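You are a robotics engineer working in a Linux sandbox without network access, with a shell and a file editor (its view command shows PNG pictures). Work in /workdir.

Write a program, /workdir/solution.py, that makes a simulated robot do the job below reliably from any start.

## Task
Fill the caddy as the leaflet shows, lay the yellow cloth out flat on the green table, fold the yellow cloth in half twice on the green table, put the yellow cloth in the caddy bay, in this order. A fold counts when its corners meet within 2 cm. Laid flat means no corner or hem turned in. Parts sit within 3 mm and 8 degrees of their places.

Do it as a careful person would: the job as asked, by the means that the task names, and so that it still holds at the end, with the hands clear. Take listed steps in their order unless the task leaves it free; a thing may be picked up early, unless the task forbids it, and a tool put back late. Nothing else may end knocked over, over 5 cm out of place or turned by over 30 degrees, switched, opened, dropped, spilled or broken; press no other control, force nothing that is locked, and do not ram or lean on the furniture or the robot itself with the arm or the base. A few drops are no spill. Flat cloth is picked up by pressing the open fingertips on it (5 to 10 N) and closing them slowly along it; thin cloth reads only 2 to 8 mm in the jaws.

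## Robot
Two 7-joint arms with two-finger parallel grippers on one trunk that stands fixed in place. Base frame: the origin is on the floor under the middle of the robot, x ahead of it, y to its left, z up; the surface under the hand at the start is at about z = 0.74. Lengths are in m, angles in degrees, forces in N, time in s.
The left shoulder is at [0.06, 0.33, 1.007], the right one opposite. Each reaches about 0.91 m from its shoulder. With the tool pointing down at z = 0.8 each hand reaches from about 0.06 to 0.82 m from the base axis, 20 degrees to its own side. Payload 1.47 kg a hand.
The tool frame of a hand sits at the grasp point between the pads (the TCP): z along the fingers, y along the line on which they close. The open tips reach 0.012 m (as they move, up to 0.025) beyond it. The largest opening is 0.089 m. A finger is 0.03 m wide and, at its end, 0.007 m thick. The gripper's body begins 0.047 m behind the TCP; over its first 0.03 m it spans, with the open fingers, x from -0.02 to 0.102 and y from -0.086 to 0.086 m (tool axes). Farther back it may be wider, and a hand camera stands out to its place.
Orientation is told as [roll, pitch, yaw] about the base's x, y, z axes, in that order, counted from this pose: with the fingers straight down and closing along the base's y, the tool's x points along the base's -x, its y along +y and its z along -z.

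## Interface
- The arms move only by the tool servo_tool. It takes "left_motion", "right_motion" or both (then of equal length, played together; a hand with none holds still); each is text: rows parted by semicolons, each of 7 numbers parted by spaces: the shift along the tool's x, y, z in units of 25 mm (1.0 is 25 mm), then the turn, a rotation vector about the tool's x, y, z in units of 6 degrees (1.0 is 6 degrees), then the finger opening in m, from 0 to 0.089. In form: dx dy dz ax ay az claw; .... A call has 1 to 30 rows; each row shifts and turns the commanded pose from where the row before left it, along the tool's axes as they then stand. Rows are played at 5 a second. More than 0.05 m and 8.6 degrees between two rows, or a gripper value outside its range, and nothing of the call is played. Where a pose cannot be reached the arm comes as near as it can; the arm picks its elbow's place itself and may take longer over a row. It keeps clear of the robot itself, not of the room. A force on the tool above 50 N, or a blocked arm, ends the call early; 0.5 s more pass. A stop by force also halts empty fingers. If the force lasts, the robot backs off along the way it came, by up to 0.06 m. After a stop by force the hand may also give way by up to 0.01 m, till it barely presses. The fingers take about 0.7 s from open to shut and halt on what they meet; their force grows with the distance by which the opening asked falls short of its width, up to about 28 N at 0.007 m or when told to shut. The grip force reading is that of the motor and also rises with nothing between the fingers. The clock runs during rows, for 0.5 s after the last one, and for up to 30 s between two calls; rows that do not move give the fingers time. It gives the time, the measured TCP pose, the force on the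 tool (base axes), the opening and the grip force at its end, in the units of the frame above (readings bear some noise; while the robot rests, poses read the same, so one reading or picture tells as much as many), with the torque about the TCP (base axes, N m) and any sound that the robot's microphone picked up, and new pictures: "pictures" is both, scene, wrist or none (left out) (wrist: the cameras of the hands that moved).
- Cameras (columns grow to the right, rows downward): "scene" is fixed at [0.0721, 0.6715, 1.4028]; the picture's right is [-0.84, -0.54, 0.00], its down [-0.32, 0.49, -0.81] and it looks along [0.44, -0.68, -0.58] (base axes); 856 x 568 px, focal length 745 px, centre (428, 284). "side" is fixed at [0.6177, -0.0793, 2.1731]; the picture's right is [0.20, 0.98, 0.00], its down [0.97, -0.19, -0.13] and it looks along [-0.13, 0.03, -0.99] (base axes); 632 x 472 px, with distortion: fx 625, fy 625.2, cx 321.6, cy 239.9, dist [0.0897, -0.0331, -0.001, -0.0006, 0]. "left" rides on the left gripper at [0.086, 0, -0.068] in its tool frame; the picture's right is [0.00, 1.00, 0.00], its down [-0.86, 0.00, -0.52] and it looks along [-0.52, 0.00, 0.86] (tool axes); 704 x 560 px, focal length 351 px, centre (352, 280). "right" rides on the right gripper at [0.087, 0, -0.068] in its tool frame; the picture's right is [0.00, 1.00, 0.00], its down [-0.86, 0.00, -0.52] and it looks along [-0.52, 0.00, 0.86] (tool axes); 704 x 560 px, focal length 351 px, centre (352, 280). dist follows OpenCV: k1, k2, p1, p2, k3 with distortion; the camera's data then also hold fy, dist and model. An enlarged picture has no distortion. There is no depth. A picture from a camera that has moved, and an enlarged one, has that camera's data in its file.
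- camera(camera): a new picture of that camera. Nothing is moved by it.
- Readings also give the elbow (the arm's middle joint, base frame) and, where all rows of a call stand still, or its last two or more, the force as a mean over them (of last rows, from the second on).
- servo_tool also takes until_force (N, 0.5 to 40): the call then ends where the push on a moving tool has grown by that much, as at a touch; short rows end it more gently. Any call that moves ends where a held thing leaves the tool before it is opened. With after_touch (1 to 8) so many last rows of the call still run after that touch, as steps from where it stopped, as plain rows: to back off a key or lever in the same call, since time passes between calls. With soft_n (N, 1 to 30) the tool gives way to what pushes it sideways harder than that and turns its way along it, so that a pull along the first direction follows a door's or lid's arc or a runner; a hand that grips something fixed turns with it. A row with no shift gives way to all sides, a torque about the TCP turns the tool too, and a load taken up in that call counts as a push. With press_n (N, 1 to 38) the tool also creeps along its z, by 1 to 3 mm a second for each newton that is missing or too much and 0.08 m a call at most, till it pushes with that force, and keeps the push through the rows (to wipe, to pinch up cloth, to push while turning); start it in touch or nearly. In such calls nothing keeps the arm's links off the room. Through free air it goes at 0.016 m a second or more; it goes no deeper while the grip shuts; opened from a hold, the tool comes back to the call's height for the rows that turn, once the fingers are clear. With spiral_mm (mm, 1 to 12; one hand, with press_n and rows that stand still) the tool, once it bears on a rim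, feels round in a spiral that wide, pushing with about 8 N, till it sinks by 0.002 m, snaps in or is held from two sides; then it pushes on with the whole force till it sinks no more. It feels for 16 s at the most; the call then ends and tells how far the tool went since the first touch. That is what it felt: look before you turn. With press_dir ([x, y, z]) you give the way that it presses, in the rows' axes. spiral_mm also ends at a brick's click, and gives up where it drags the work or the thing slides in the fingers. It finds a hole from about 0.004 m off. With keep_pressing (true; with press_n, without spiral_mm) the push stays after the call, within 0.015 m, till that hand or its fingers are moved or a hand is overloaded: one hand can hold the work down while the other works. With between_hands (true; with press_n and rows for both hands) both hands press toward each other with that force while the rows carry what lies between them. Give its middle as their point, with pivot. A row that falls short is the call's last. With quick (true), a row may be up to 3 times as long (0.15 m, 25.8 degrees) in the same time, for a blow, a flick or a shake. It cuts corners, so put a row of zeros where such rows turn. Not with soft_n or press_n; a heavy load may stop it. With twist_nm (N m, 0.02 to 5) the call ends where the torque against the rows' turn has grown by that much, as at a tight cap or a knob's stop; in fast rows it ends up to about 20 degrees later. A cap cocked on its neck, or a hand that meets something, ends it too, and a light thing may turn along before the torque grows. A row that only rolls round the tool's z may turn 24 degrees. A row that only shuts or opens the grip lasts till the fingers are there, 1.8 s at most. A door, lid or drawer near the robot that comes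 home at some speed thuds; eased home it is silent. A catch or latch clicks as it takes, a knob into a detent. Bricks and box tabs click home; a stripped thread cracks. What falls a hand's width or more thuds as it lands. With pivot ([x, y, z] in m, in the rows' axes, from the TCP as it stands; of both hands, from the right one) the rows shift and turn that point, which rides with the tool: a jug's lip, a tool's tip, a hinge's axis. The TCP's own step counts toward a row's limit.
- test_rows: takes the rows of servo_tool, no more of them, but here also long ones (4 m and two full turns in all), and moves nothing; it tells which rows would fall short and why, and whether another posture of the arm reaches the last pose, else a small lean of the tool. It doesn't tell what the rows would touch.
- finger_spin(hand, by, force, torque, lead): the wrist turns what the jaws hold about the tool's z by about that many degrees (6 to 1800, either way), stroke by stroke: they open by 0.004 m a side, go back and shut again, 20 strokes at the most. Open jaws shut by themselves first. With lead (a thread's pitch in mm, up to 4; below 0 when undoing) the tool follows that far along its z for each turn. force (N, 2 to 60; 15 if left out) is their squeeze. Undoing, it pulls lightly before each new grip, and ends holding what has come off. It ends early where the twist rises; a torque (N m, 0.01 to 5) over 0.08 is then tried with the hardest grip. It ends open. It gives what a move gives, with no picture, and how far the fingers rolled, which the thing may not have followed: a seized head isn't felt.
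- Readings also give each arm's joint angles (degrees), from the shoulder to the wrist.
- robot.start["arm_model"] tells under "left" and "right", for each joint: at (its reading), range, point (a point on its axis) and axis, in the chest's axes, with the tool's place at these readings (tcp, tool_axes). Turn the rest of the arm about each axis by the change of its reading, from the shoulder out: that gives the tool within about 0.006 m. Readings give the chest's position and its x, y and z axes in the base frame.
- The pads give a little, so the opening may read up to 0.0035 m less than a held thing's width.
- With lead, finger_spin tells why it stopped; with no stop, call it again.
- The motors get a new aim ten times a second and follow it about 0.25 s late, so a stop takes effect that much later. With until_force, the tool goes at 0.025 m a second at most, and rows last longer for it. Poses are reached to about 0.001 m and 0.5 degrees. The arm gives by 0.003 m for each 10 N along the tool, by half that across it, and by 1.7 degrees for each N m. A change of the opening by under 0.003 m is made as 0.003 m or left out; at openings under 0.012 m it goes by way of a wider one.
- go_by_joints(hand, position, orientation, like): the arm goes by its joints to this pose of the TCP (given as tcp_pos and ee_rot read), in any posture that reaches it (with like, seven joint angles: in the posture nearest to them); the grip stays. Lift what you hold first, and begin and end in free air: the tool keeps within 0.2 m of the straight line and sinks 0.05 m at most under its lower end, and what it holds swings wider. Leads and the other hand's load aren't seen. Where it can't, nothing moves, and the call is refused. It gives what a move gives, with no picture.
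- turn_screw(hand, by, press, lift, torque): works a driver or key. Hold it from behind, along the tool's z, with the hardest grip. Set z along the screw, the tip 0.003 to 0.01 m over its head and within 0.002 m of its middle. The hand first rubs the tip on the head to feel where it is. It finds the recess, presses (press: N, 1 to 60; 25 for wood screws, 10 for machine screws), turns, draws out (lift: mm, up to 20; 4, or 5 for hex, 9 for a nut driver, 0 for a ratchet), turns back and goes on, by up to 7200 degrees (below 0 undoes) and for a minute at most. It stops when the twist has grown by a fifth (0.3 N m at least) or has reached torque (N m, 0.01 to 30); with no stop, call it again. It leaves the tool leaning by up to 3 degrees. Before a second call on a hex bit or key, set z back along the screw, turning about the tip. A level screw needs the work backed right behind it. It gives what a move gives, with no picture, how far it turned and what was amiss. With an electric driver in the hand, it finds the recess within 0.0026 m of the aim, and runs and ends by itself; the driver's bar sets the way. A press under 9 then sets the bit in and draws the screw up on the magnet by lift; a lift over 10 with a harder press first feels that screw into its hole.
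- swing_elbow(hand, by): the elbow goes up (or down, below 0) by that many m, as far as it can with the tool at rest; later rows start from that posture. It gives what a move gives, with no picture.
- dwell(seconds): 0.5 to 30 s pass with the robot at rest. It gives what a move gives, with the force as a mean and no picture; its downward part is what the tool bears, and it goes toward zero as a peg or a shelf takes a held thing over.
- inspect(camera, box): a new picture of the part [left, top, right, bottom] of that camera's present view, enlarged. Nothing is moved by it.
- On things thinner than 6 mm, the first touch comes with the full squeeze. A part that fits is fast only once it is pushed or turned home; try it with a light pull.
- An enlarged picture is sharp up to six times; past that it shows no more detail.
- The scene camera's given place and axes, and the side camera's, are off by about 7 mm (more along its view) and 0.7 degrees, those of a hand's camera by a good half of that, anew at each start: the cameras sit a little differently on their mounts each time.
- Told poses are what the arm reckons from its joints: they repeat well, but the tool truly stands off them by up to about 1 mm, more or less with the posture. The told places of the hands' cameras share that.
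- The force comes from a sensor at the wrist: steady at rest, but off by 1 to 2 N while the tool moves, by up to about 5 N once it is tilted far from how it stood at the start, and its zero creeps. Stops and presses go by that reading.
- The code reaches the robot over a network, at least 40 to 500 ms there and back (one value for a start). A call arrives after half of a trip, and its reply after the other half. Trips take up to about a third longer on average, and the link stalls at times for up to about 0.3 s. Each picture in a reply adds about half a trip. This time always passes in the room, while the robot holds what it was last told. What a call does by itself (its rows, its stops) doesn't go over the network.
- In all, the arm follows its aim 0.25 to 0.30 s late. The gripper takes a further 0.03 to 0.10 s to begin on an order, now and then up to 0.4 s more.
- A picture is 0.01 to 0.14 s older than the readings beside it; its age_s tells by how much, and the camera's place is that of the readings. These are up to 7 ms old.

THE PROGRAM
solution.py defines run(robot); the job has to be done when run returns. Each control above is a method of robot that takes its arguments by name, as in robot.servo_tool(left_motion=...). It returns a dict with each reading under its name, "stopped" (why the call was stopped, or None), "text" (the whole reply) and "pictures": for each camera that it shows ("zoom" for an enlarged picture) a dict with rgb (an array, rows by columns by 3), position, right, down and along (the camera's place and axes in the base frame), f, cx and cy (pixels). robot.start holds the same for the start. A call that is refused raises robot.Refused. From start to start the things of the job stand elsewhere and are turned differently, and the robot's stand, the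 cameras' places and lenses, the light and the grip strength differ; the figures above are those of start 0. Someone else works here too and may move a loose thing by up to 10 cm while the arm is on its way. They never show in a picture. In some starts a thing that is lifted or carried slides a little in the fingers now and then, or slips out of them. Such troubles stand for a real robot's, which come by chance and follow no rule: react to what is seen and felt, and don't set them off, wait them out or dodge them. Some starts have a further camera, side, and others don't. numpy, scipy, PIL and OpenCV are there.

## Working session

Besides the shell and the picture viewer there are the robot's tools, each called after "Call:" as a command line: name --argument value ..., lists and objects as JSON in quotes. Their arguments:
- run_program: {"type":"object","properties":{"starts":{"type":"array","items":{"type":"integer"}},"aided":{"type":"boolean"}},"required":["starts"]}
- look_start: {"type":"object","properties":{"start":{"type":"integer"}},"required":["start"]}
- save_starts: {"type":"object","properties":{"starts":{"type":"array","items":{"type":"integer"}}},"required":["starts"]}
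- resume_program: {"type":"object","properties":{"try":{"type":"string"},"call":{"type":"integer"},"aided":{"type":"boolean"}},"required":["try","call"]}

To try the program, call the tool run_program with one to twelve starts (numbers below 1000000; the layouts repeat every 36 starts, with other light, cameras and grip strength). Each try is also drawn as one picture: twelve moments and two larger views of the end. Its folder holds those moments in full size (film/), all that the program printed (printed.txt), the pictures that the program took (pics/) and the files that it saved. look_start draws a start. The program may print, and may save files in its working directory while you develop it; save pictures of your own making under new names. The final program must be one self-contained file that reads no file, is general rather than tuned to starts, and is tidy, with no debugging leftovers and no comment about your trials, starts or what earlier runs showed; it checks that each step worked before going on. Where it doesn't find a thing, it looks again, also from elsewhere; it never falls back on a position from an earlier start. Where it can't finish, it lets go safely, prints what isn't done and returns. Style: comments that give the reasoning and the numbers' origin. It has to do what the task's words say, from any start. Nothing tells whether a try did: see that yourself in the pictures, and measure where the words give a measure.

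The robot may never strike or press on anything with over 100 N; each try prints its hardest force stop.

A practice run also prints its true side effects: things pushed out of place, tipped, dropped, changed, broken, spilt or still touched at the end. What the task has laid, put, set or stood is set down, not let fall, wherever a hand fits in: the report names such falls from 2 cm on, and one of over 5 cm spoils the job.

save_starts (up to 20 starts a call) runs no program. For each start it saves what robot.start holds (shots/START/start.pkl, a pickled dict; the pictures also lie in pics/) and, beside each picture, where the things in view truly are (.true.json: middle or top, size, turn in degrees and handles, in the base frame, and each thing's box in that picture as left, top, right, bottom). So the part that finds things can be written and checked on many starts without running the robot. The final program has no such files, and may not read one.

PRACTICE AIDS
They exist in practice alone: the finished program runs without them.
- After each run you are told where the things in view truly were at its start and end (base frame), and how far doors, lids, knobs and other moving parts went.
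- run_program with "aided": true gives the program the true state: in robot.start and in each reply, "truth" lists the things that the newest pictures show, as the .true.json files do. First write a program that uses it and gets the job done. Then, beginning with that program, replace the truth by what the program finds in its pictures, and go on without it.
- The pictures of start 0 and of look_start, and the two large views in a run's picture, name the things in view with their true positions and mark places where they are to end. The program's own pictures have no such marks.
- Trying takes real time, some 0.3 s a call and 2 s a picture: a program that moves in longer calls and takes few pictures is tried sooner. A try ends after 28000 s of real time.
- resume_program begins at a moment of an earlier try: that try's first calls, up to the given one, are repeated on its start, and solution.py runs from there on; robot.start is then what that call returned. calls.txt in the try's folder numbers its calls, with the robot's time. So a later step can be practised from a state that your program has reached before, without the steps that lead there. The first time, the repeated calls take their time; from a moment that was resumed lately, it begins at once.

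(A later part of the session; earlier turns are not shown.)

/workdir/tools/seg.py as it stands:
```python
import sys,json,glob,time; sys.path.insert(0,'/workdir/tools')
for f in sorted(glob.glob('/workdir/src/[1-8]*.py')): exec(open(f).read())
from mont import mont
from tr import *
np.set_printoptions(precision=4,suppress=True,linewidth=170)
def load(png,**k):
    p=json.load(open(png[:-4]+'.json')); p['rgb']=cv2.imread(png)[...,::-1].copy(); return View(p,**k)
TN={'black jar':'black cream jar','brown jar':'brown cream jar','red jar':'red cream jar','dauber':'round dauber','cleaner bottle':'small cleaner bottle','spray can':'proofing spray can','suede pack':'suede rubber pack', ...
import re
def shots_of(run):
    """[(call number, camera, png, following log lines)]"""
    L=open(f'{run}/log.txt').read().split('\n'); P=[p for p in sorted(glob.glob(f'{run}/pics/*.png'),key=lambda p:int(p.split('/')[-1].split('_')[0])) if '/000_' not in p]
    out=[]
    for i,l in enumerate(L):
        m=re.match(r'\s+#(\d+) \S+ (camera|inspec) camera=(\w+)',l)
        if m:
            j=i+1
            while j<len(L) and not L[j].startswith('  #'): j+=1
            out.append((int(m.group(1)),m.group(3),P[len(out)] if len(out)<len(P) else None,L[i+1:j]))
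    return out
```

View /workdir/v/a1.png

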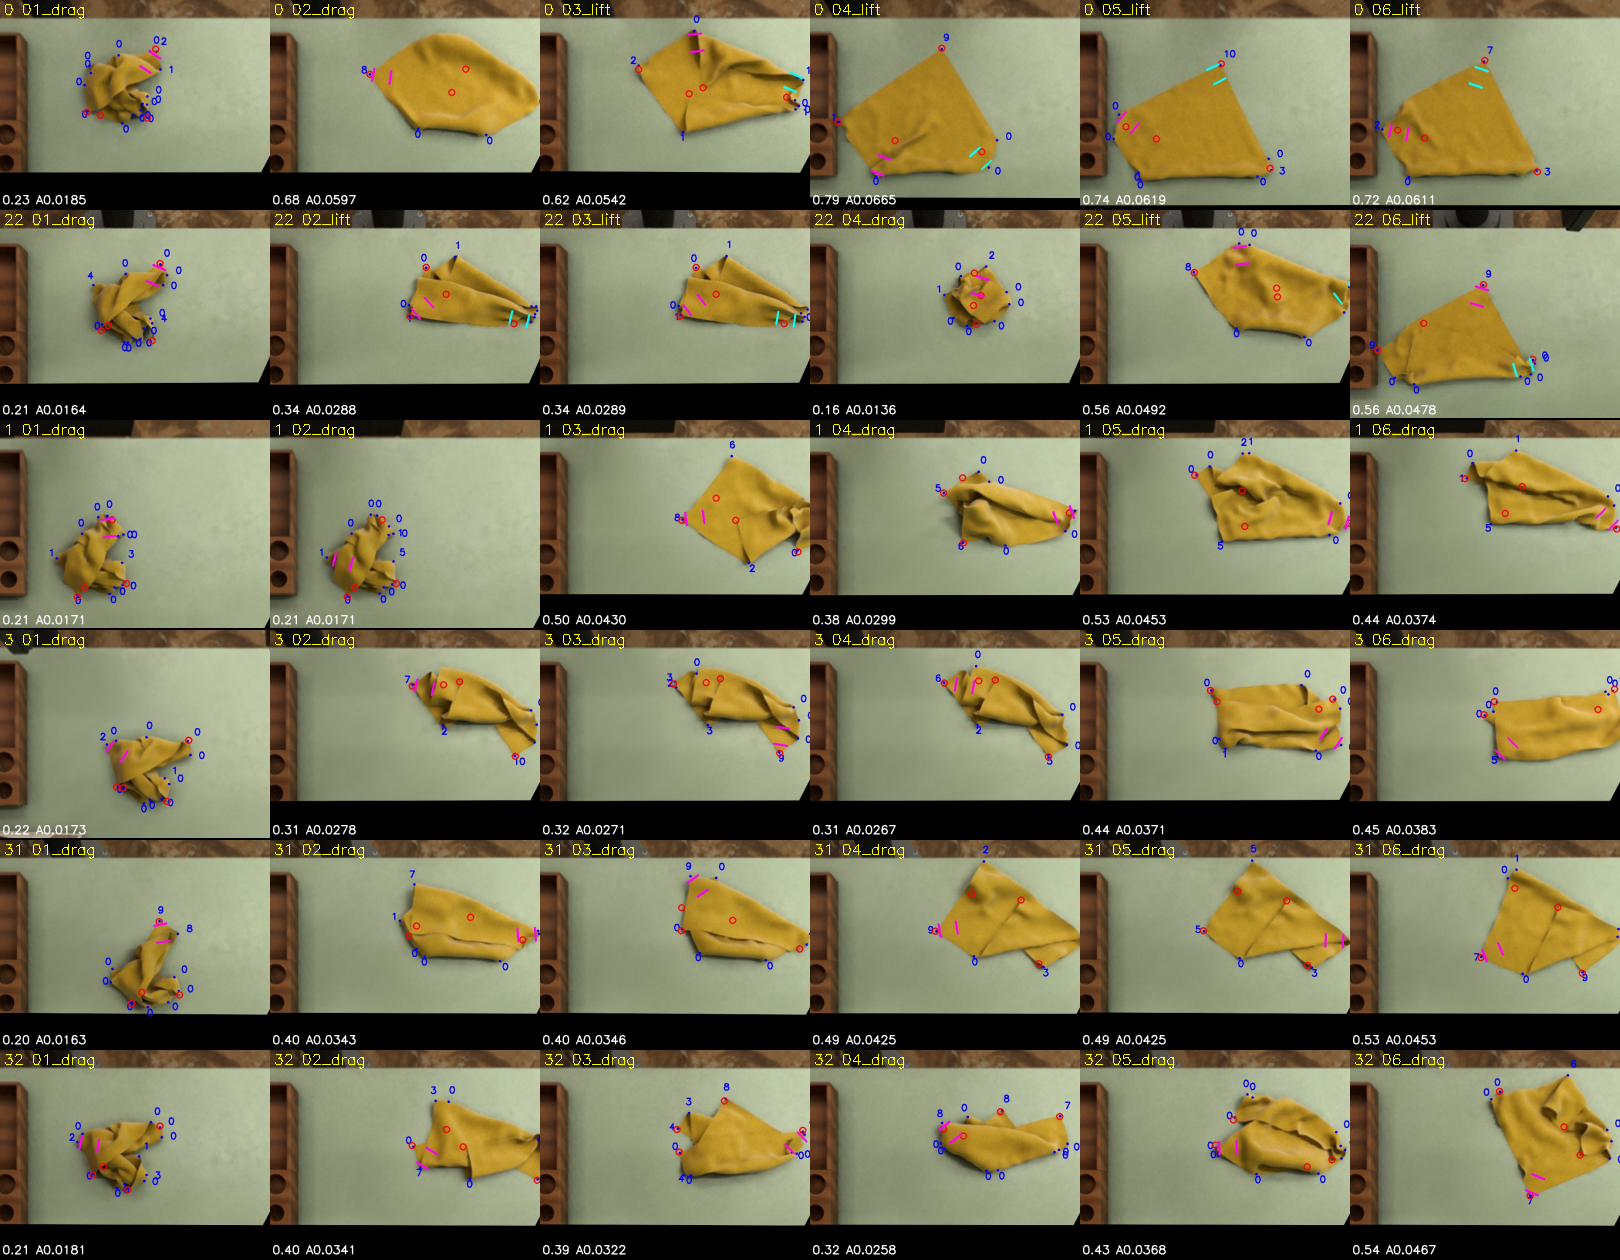

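View /workdir/v/a2.png

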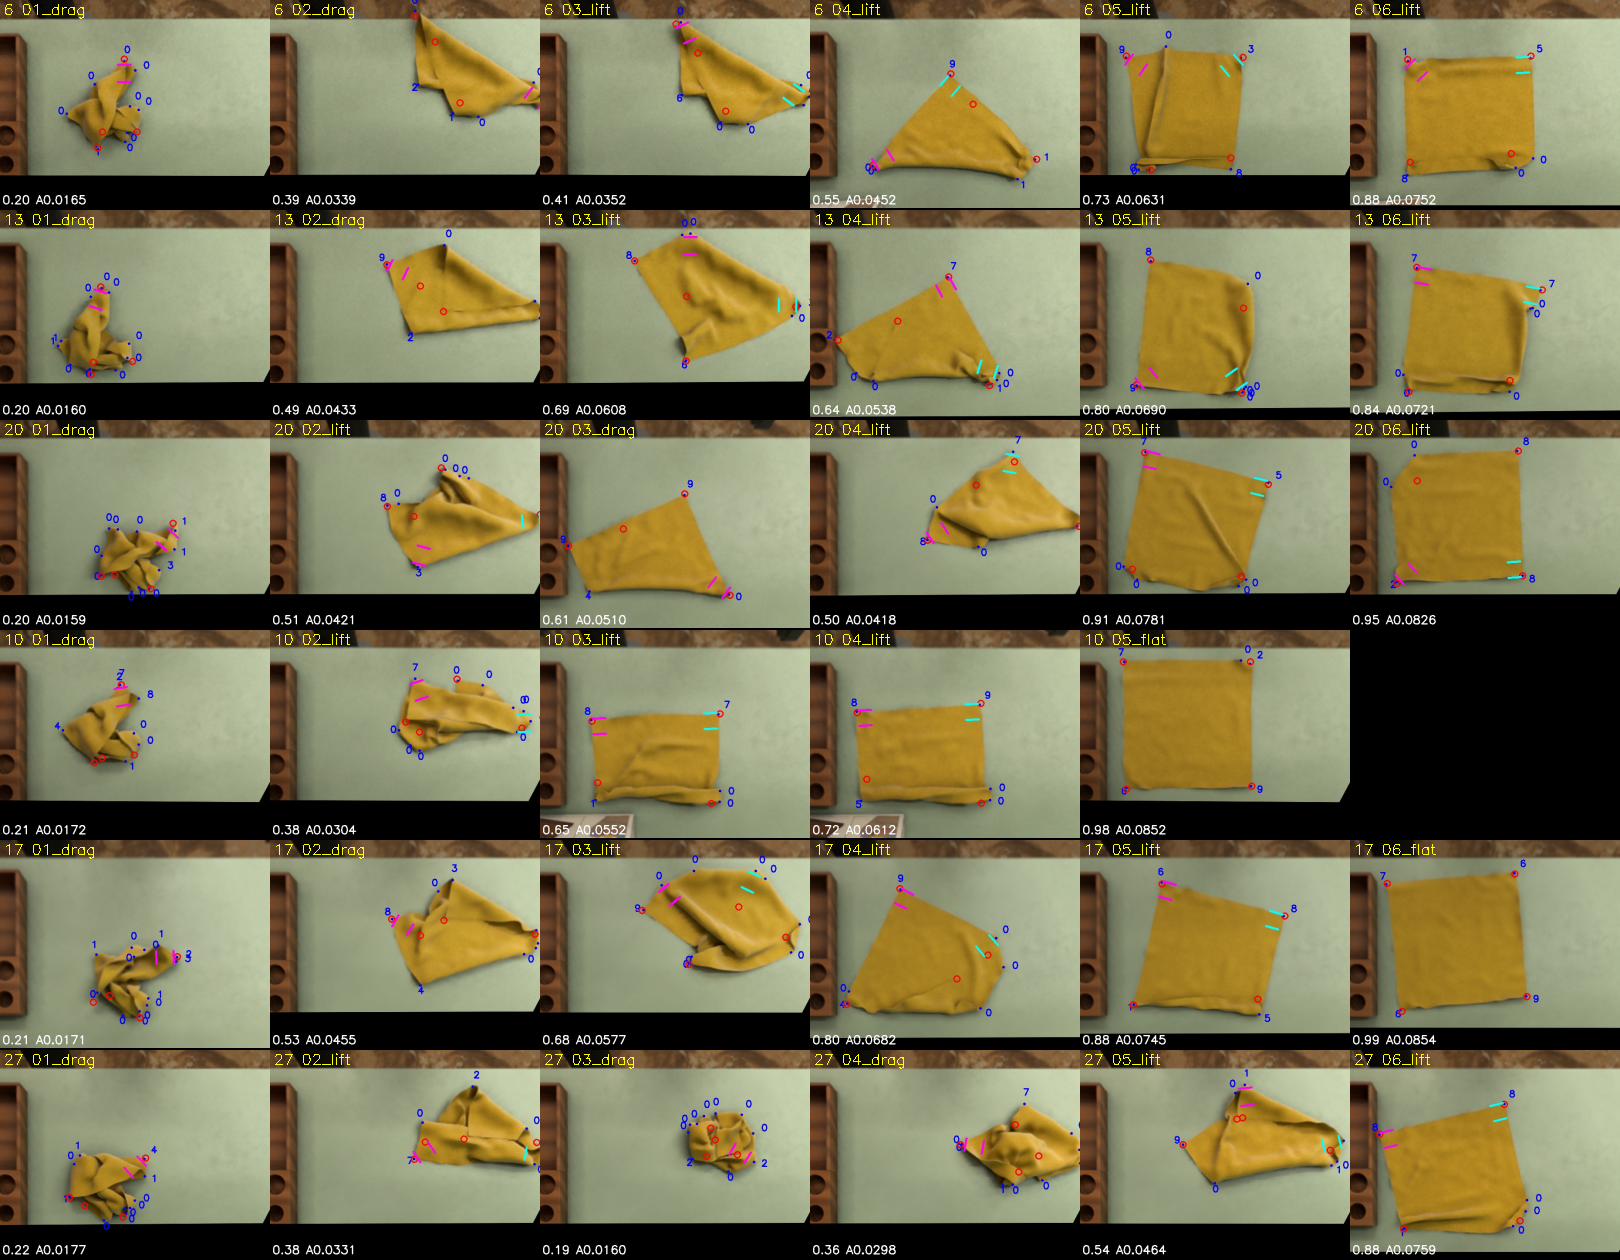

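```bash
cd /workdir && cat tools/fake.py; cat /tmp/p.py | head -40; grep -A3 "press_n" runs/019_start17/log.txt | head -12 | cut -c1-220; grep -c . runs/014_start17/log.txt; grep -E "^  #" runs/014_start17/log.txt | sed -n '60,100p' | cut -c1-150
```

```text
# kinematic stand-in for planning checks
exec(open('/workdir/tools/seg.py').read())
def err(*a): pass
def log(*a): pass
class R:
    class Refused(Exception): pass
    def __init__(s,st): s.start=st
class FakeRig(Rig):
    def __init__(s,st):
        s.W={h:WIDE for h in SHOULDER}; Rig.__init__(s,R(st)); s.P={h:Rig.pose(s,h) for h in SHOULDER}; s.n=0; s.W={h:WIDE for h in SHOULDER}
    def pose(s,h): return s.P[h]
    def width(s,h): return s.W[h]
    def commanded(s,h): return s.P[h]
    def swing(s,h,p,j): s.P[h]=p; s.now[h+'_joint angles']=j; s.n+=1
    def go(s,ways,grip=None,**k):
        for h,w in ways.items():
            s.P[h]=w[-1] if isinstance(w,list) else w
            if grip is not None: s.W[h]=s.asked[h]=grip
    def look(s,h): return None
def bench_of(s):
    T=truth(s); C=np.array(T['wooden caddy']['centre'][:2]); b=Bench(FakeRig(start(s))); b.caddy=Caddy(C,0); b.front=C[0]-0.208; b.right_end=C[1]-0.508
    b.leaflet=find_leaflet([load(f'/workdir/shots/{s}/pics/000_{c}.png') for c in('right','scene')],b.caddy)
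    for n in PARTS: t=T[TN[n]]; b.spots[n]=Spot(t['centre'],t['yaw']-90)
    return b
exec(open('/workdir/tools/fake.py').read())
for s in range(36):
    b=bench_of(s); b.stowed=set(PARTS); b.spots={}; C=b.caddy.xy; t=time.time()
    n=b.front+0.025; y=C[1]+0.167
    P={'right':Pinch.at_hem(np.array([n,y]),np.array([0,1.]),np.array([1.,0])),'left':Pinch.at_hem(np.array([n,y+SIDE]),np.array([0,-1.]),np.array([1.,0]))}
    out=[]
    for ps in product(P['right'].poses(b,'right'),P['left'].poses(b,'left')):
        try: L=Lift(b,P,dict(zip(('right','left'),ps)),True); out.append(round(L.twist))
        except Trouble as e: out.append(str(e)[:8])
    r=[]
    for sq,span in((1,0.26),(0,0.2)):
        first, last = max(b.front - 0.03, 0.25), b.front + SIDE + (0.0 if sq else 0.02)
        try:
            way=[abreast(b,x,C[1]+(0.185 if sq else 0.205),span,h,{'right':-90,'left':270}) for x,h in ((first, HANG), (first, HANG - 0.06), (first + 0.05, HANG - 0.12), (last - 0.08, 0.045), (last - 0.02, 0.012), (last, 0.005))]
            r.append([(round(np.linalg.norm(w['right'].lean)),round(np.linalg.norm(w['left'].lean)),round(1000*max(-1,arms_apart(b,w)))) for w in (way[0],way[2],way[-1])])
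        except Trouble as e: r.append(str(e))
    print(s,C.round(2),out,r,'%.1f'%(time.time()-t), b.viewpoint('left',np.array([b.front+.18,C[1]+.33,TABLE]),0.44,180,(352,185)).lean.round())
  #6 261.4 servo_ press_n=5 l n3 p[0.3802, 0.3703, 0.7659] r[0.2, 0.1, -174.6] F[-2.1, 0.4, 6.9] w0.0355 g0 j7=-2 e[0.11 0.34 1.3 ]
  #7 267.6 servo_  l n1 p[0.3814, 0.3697, 0.7663] r[0.2, 0.2, -174.5] F[0.5, -0.8, 5.8] w0.0051 g3 j7=-2 e[0.11 0.34 1.3 ]
  #8 269.6 servo_  l n2 p[0.3766, 0.3705, 0.7923] r[0.0, -0.3, -174.5] F[-0.2, 0.0, 0.0] w0.0026 g28 j7=-1 e[0.07 0.33 1.3 ]
  #9 269.6 camera camera=left
--
  #15 279.4 servo_ press_n=5 l n3 p[0.4393, 0.4072, 0.7667] r[-0.1, 0.3, -176.5] F[-0.9, 0.5, 5.8] w0.0262 g0 j7=-9 e[0.15 0.34 1.29]
  #16 281.0 servo_  l n1 p[0.4395, 0.407, 0.7664] r[-0.2, 0.3, -176.7] F[0.0, -0.6, 4.6] w0.0019 g28 j7=-9 e[0.15 0.34 1.29]
  #17 282.4 servo_  l n2 p[0.4378, 0.4071, 0.7926] r[-0.2, -0.2, -176.6] F[0.2, 0.4, 0.3] w0.0019 g28 j7=-8 e[0.13 0.34 1.3 ]
  #18 282.4 camera camera=left
--
  #24 292.2 servo_ press_n=5 l n3 p[0.4913, 0.4343, 0.767] r[0.3, 0.2, -177.2] F[-1.4, -0.8, 6.0] w0.0198 g0 j7=-14 e[0.19 0.35 1.27]
  #25 293.8 servo_  l n1 p[0.4926, 0.4347, 0.7675] r[0.3, 0.4, -177.2] F[0.8, -0.6, 6.2] w0.0016 g28 j7=-14 e[0.19 0.35 1.27]
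156
  #60 113.8 camera camera=left
  #61 118.2 servo_  l n13 p[0.3243, 0.3416, 1.0974] r[-0.1, -13.8, -89.8] F[0.3, 0.1, -0.2] w0.0093 g26 j7=69 e[-0.07  0.25  1.27] r n13 p[0.3221, 0.1
  #62 120.9 servo_ until_force=3 l n30 p[0.324, 0.3736, 1.0976] r[-0.1, -13.9, -89.8] F[0.0, -2.6, -0.1] w0.0093 g26 j7=65 e[-0.06  0.26  1.27] STOP s
  #63 126.9 servo_  l n24 p[0.5872, 0.3601, 0.7723] r[0.1, -2.5, -89.8] F[-1.5, -1.4, 5.0] w0.0096 g27 j7=94 e[0.24 0.39 1.24] r n24 p[0.5864, 0.1435,
  #64 129.6 servo_  l n3 p[0.5874, 0.3598, 0.7732] r[0.1, -2.6, -89.8] F[-0.1, 0.0, 0.1] w0.0134 g1 j7=94 e[0.24 0.39 1.24] r n3 p[0.5861, 0.1436, 0.7
  #65 131.4 servo_  l n3 p[0.6215, 0.3603, 0.77] r[-0.2, -2.7, -89.9] F[-0.2, 0.3, 0.1] w0.0237 g0 j7=94 e[0.26 0.39 1.22] r n3 p[0.6214, 0.143, 0.771
  #66 132.8 servo_  l n2 p[0.6214, 0.3609, 0.8098] r[-0.1, -2.7, -89.9] F[0.0, 0.0, -0.4] w0.0237 g0 j7=93 e[0.24 0.39 1.23] r n2 p[0.6218, 0.1432, 0.
  #67 135.9 go_by_ hand=right position=[0.3606969762559291, -0.13955160042567005, 0.96] orientation=[0.0, 0.0, -89.77307336605] like=[32.3598707649417
  #68 137.1 servo_  l n1 p[0.6207, 0.3605, 0.8158] r[-0.1, -2.7, -89.9] F[-0.1, 0.2, -0.1] w0.0237 g0 j7=93 e[0.24 0.38 1.24]
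  #69 139.9 go_by_ hand=left position=[0.48768961650236403, 0.27044839957433, 1.0948376014920003] orientation=[0.0, 0.0, 180.0] like=[7.92065491434658
  #70 141.9 servo_  l n2 p[0.4879, 0.2703, 1.0952] r[0.2, 0.0, -179.9] F[0.1, 0.0, 0.1] w0.0890 g0 j7=8 e[0.07 0.33 1.3 ]
  #71 141.9 camera camera=left
  #72 144.2 go_by_ hand=left position=[0.5387838573890986, 0.2649460484285263, 1.1524972744227275] orientation=[0.0, 0.0, 180.0] like=[7.7317733747958
  #73 144.2 camera camera=left
  #74 146.6 servo_  l n1 p[0.539, 0.265, 1.1524] r[0.2, 0.0, -179.9] F[-0.1, 0.0, 0.1] w0.0397 g0 j7=8 e[0.13 0.32 1.3 ]
  #75 148.8 go_by_ hand=left position=[0.47429021485174655, 0.40621006522981296, 0.8232809917355373] orientation=[0.0, 0.0, -139.60297429515714] like=
  #76 152.1 go_by_ hand=right position=[0.3658111636297424, 0.21641248624256942, 0.8237370551526395] orientation=[0.0, 0.0, -116.90995957498335] like=
  #77 153.6 servo_  r n2 p[0.3663, 0.2161, 0.8243] r[0.2, -0.1, -116.8] F[-0.3, 0.1, -0.2] w0.0355 g0 j7=-3 e[ 0.17 -0.13  1.2 ]
  #78 153.6 camera camera=left
  #79 155.8 servo_  l n3 p[0.4749, 0.4064, 0.7829] r[0.0, 0.1, -139.5] F[-0.2, 0.1, 0.1] w0.0397 g0 j7=28 e[0.17 0.34 1.29] r n3 p[0.3657, 0.2156, 0.7
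  #80 157.7 servo_ until_force=5 r n4 p[0.366, 0.2158, 0.7659] r[0.2, 0.0, -116.8] F[-0.2, 0.0, 2.1] w0.0355 g0 j7=-2 e[ 0.18 -0.12  1.18]
  #81 160.7 servo_ press_n=7 press_dir=[0.0, 0.0, 1.0] r n5 p[0.3673, 0.2174, 0.7659] r[0.4, 0.4, -117.2] F[0.4, 0.0, 6.6] w0.0026 g27 j7=-2 e[ 0.18 -
  #82 162.8 servo_ until_force=5 l n4 p[0.475, 0.406, 0.7666] r[0.0, 0.1, -139.6] F[-0.4, 0.1, 1.4] w0.0397 g1 j7=28 e[0.18 0.34 1.28] STOP stopped in
  #83 165.2 servo_ press_n=7 press_dir=[0.0, 0.0, 1.0] l n5 p[0.4759, 0.4068, 0.7668] r[0.1, 0.6, -139.5] F[0.0, 0.6, 7.6] w0.0026 g28 j7=28 e[0.18 0.
  #84 167.4 servo_  l n2 p[0.4727, 0.4059, 0.7796] r[0.0, -0.6, -139.4] F[-0.3, -0.2, 0.0] w0.0026 g28 j7=28 e[0.17 0.34 1.28] r n2 p[0.3653, 0.2168, 
  #85 167.4 camera camera=left
  #86 171.8 servo_  l n13 p[0.3217, 0.3643, 1.0951] r[0.0, -0.5, -90.3] F[0.0, -0.2, -0.3] w0.0026 g28 j7=80 e[-0.09  0.3   1.26] r n13 p[0.3217, 0.14
  #87 173.4 servo_ until_force=3 l n30 p[0.3226, 0.3703, 1.0951] r[0.1, -0.5, -90.3] F[0.0, -1.9, -0.1] w0.0026 g28 j7=79 e[-0.09  0.3   1.26] STOP st
  #88 179.1 servo_  l n23 p[0.5865, 0.3628, 0.7702] r[0.0, -1.7, -90.0] F[-0.4, -0.1, 0.7] w0.0026 g28 j7=86 e[0.24 0.35 1.24] r n23 p[0.5858, 0.1447,
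  #89 180.9 servo_  l n3 p[0.5858, 0.3631, 0.7706] r[0.0, -1.8, -90.0] F[-0.1, 0.2, 0.4] w0.0144 g0 j7=86 e[0.24 0.35 1.24] r n3 p[0.5859, 0.1443, 0.7
  #90 182.5 servo_  l n3 p[0.6208, 0.3622, 0.7705] r[-0.1, -1.8, -90.0] F[0.0, 0.2, 0.0] w0.0243 g0 j7=86 e[0.26 0.35 1.22] r n3 p[0.6211, 0.1442, 0.7
  #91 183.8 servo_  l n2 p[0.6206, 0.3626, 0.8101] r[0.0, -1.8, -90.0] F[-0.2, 0.2, -0.5] w0.0243 g0 j7=86 e[0.24 0.35 1.24] r n2 p[0.621, 0.1439, 0.8
  #92 186.9 go_by_ hand=right position=[0.3606969762559291, -0.13955160042567005, 0.96] orientation=[0.0, 0.0, -89.96599878524665] like=[32.3598389687
  #93 188.3 servo_  l n1 p[0.6206, 0.3625, 0.8152] r[0.0, -1.8, -90.0] F[-0.1, 0.3, 0.0] w0.0243 g0 j7=86 e[0.24 0.35 1.24]
  #94 191.0 go_by_ hand=left position=[0.48768961650236403, 0.27044839957433, 1.0948376014920003] orientation=[0.0, 0.0, 180.0] like=[7.92065491434658
  #95 193.1 servo_  l n2 p[0.488, 0.27, 1.0948] r[-0.2, 0.0, -179.9] F[-0.1, 0.2, -0.1] w0.0890 g0 j7=8 e[0.07 0.32 1.31]
  #96 193.1 camera camera=left
  #97 195.4 go_by_ hand=left position=[0.529816735748761, 0.2940261058422389, 1.1524972744227275] orientation=[0.0, 0.0, 180.0] like=[4.37321592112824
  #98 195.4 camera camera=left
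  #99 197.8 servo_  l n1 p[0.5295, 0.2941, 1.1526] r[-0.2, 0.0, -179.9] F[0.0, 0.1, -0.1] w0.0355 g0 j7=5 e[0.12 0.33 1.3 ]
  #100 200.2 go_by_ hand=left position=[0.4153339952360481, 0.4460153132593897, 0.8237370551526395] orientation=[0.0, 0.0, -105.6018696534108] like=[-
```

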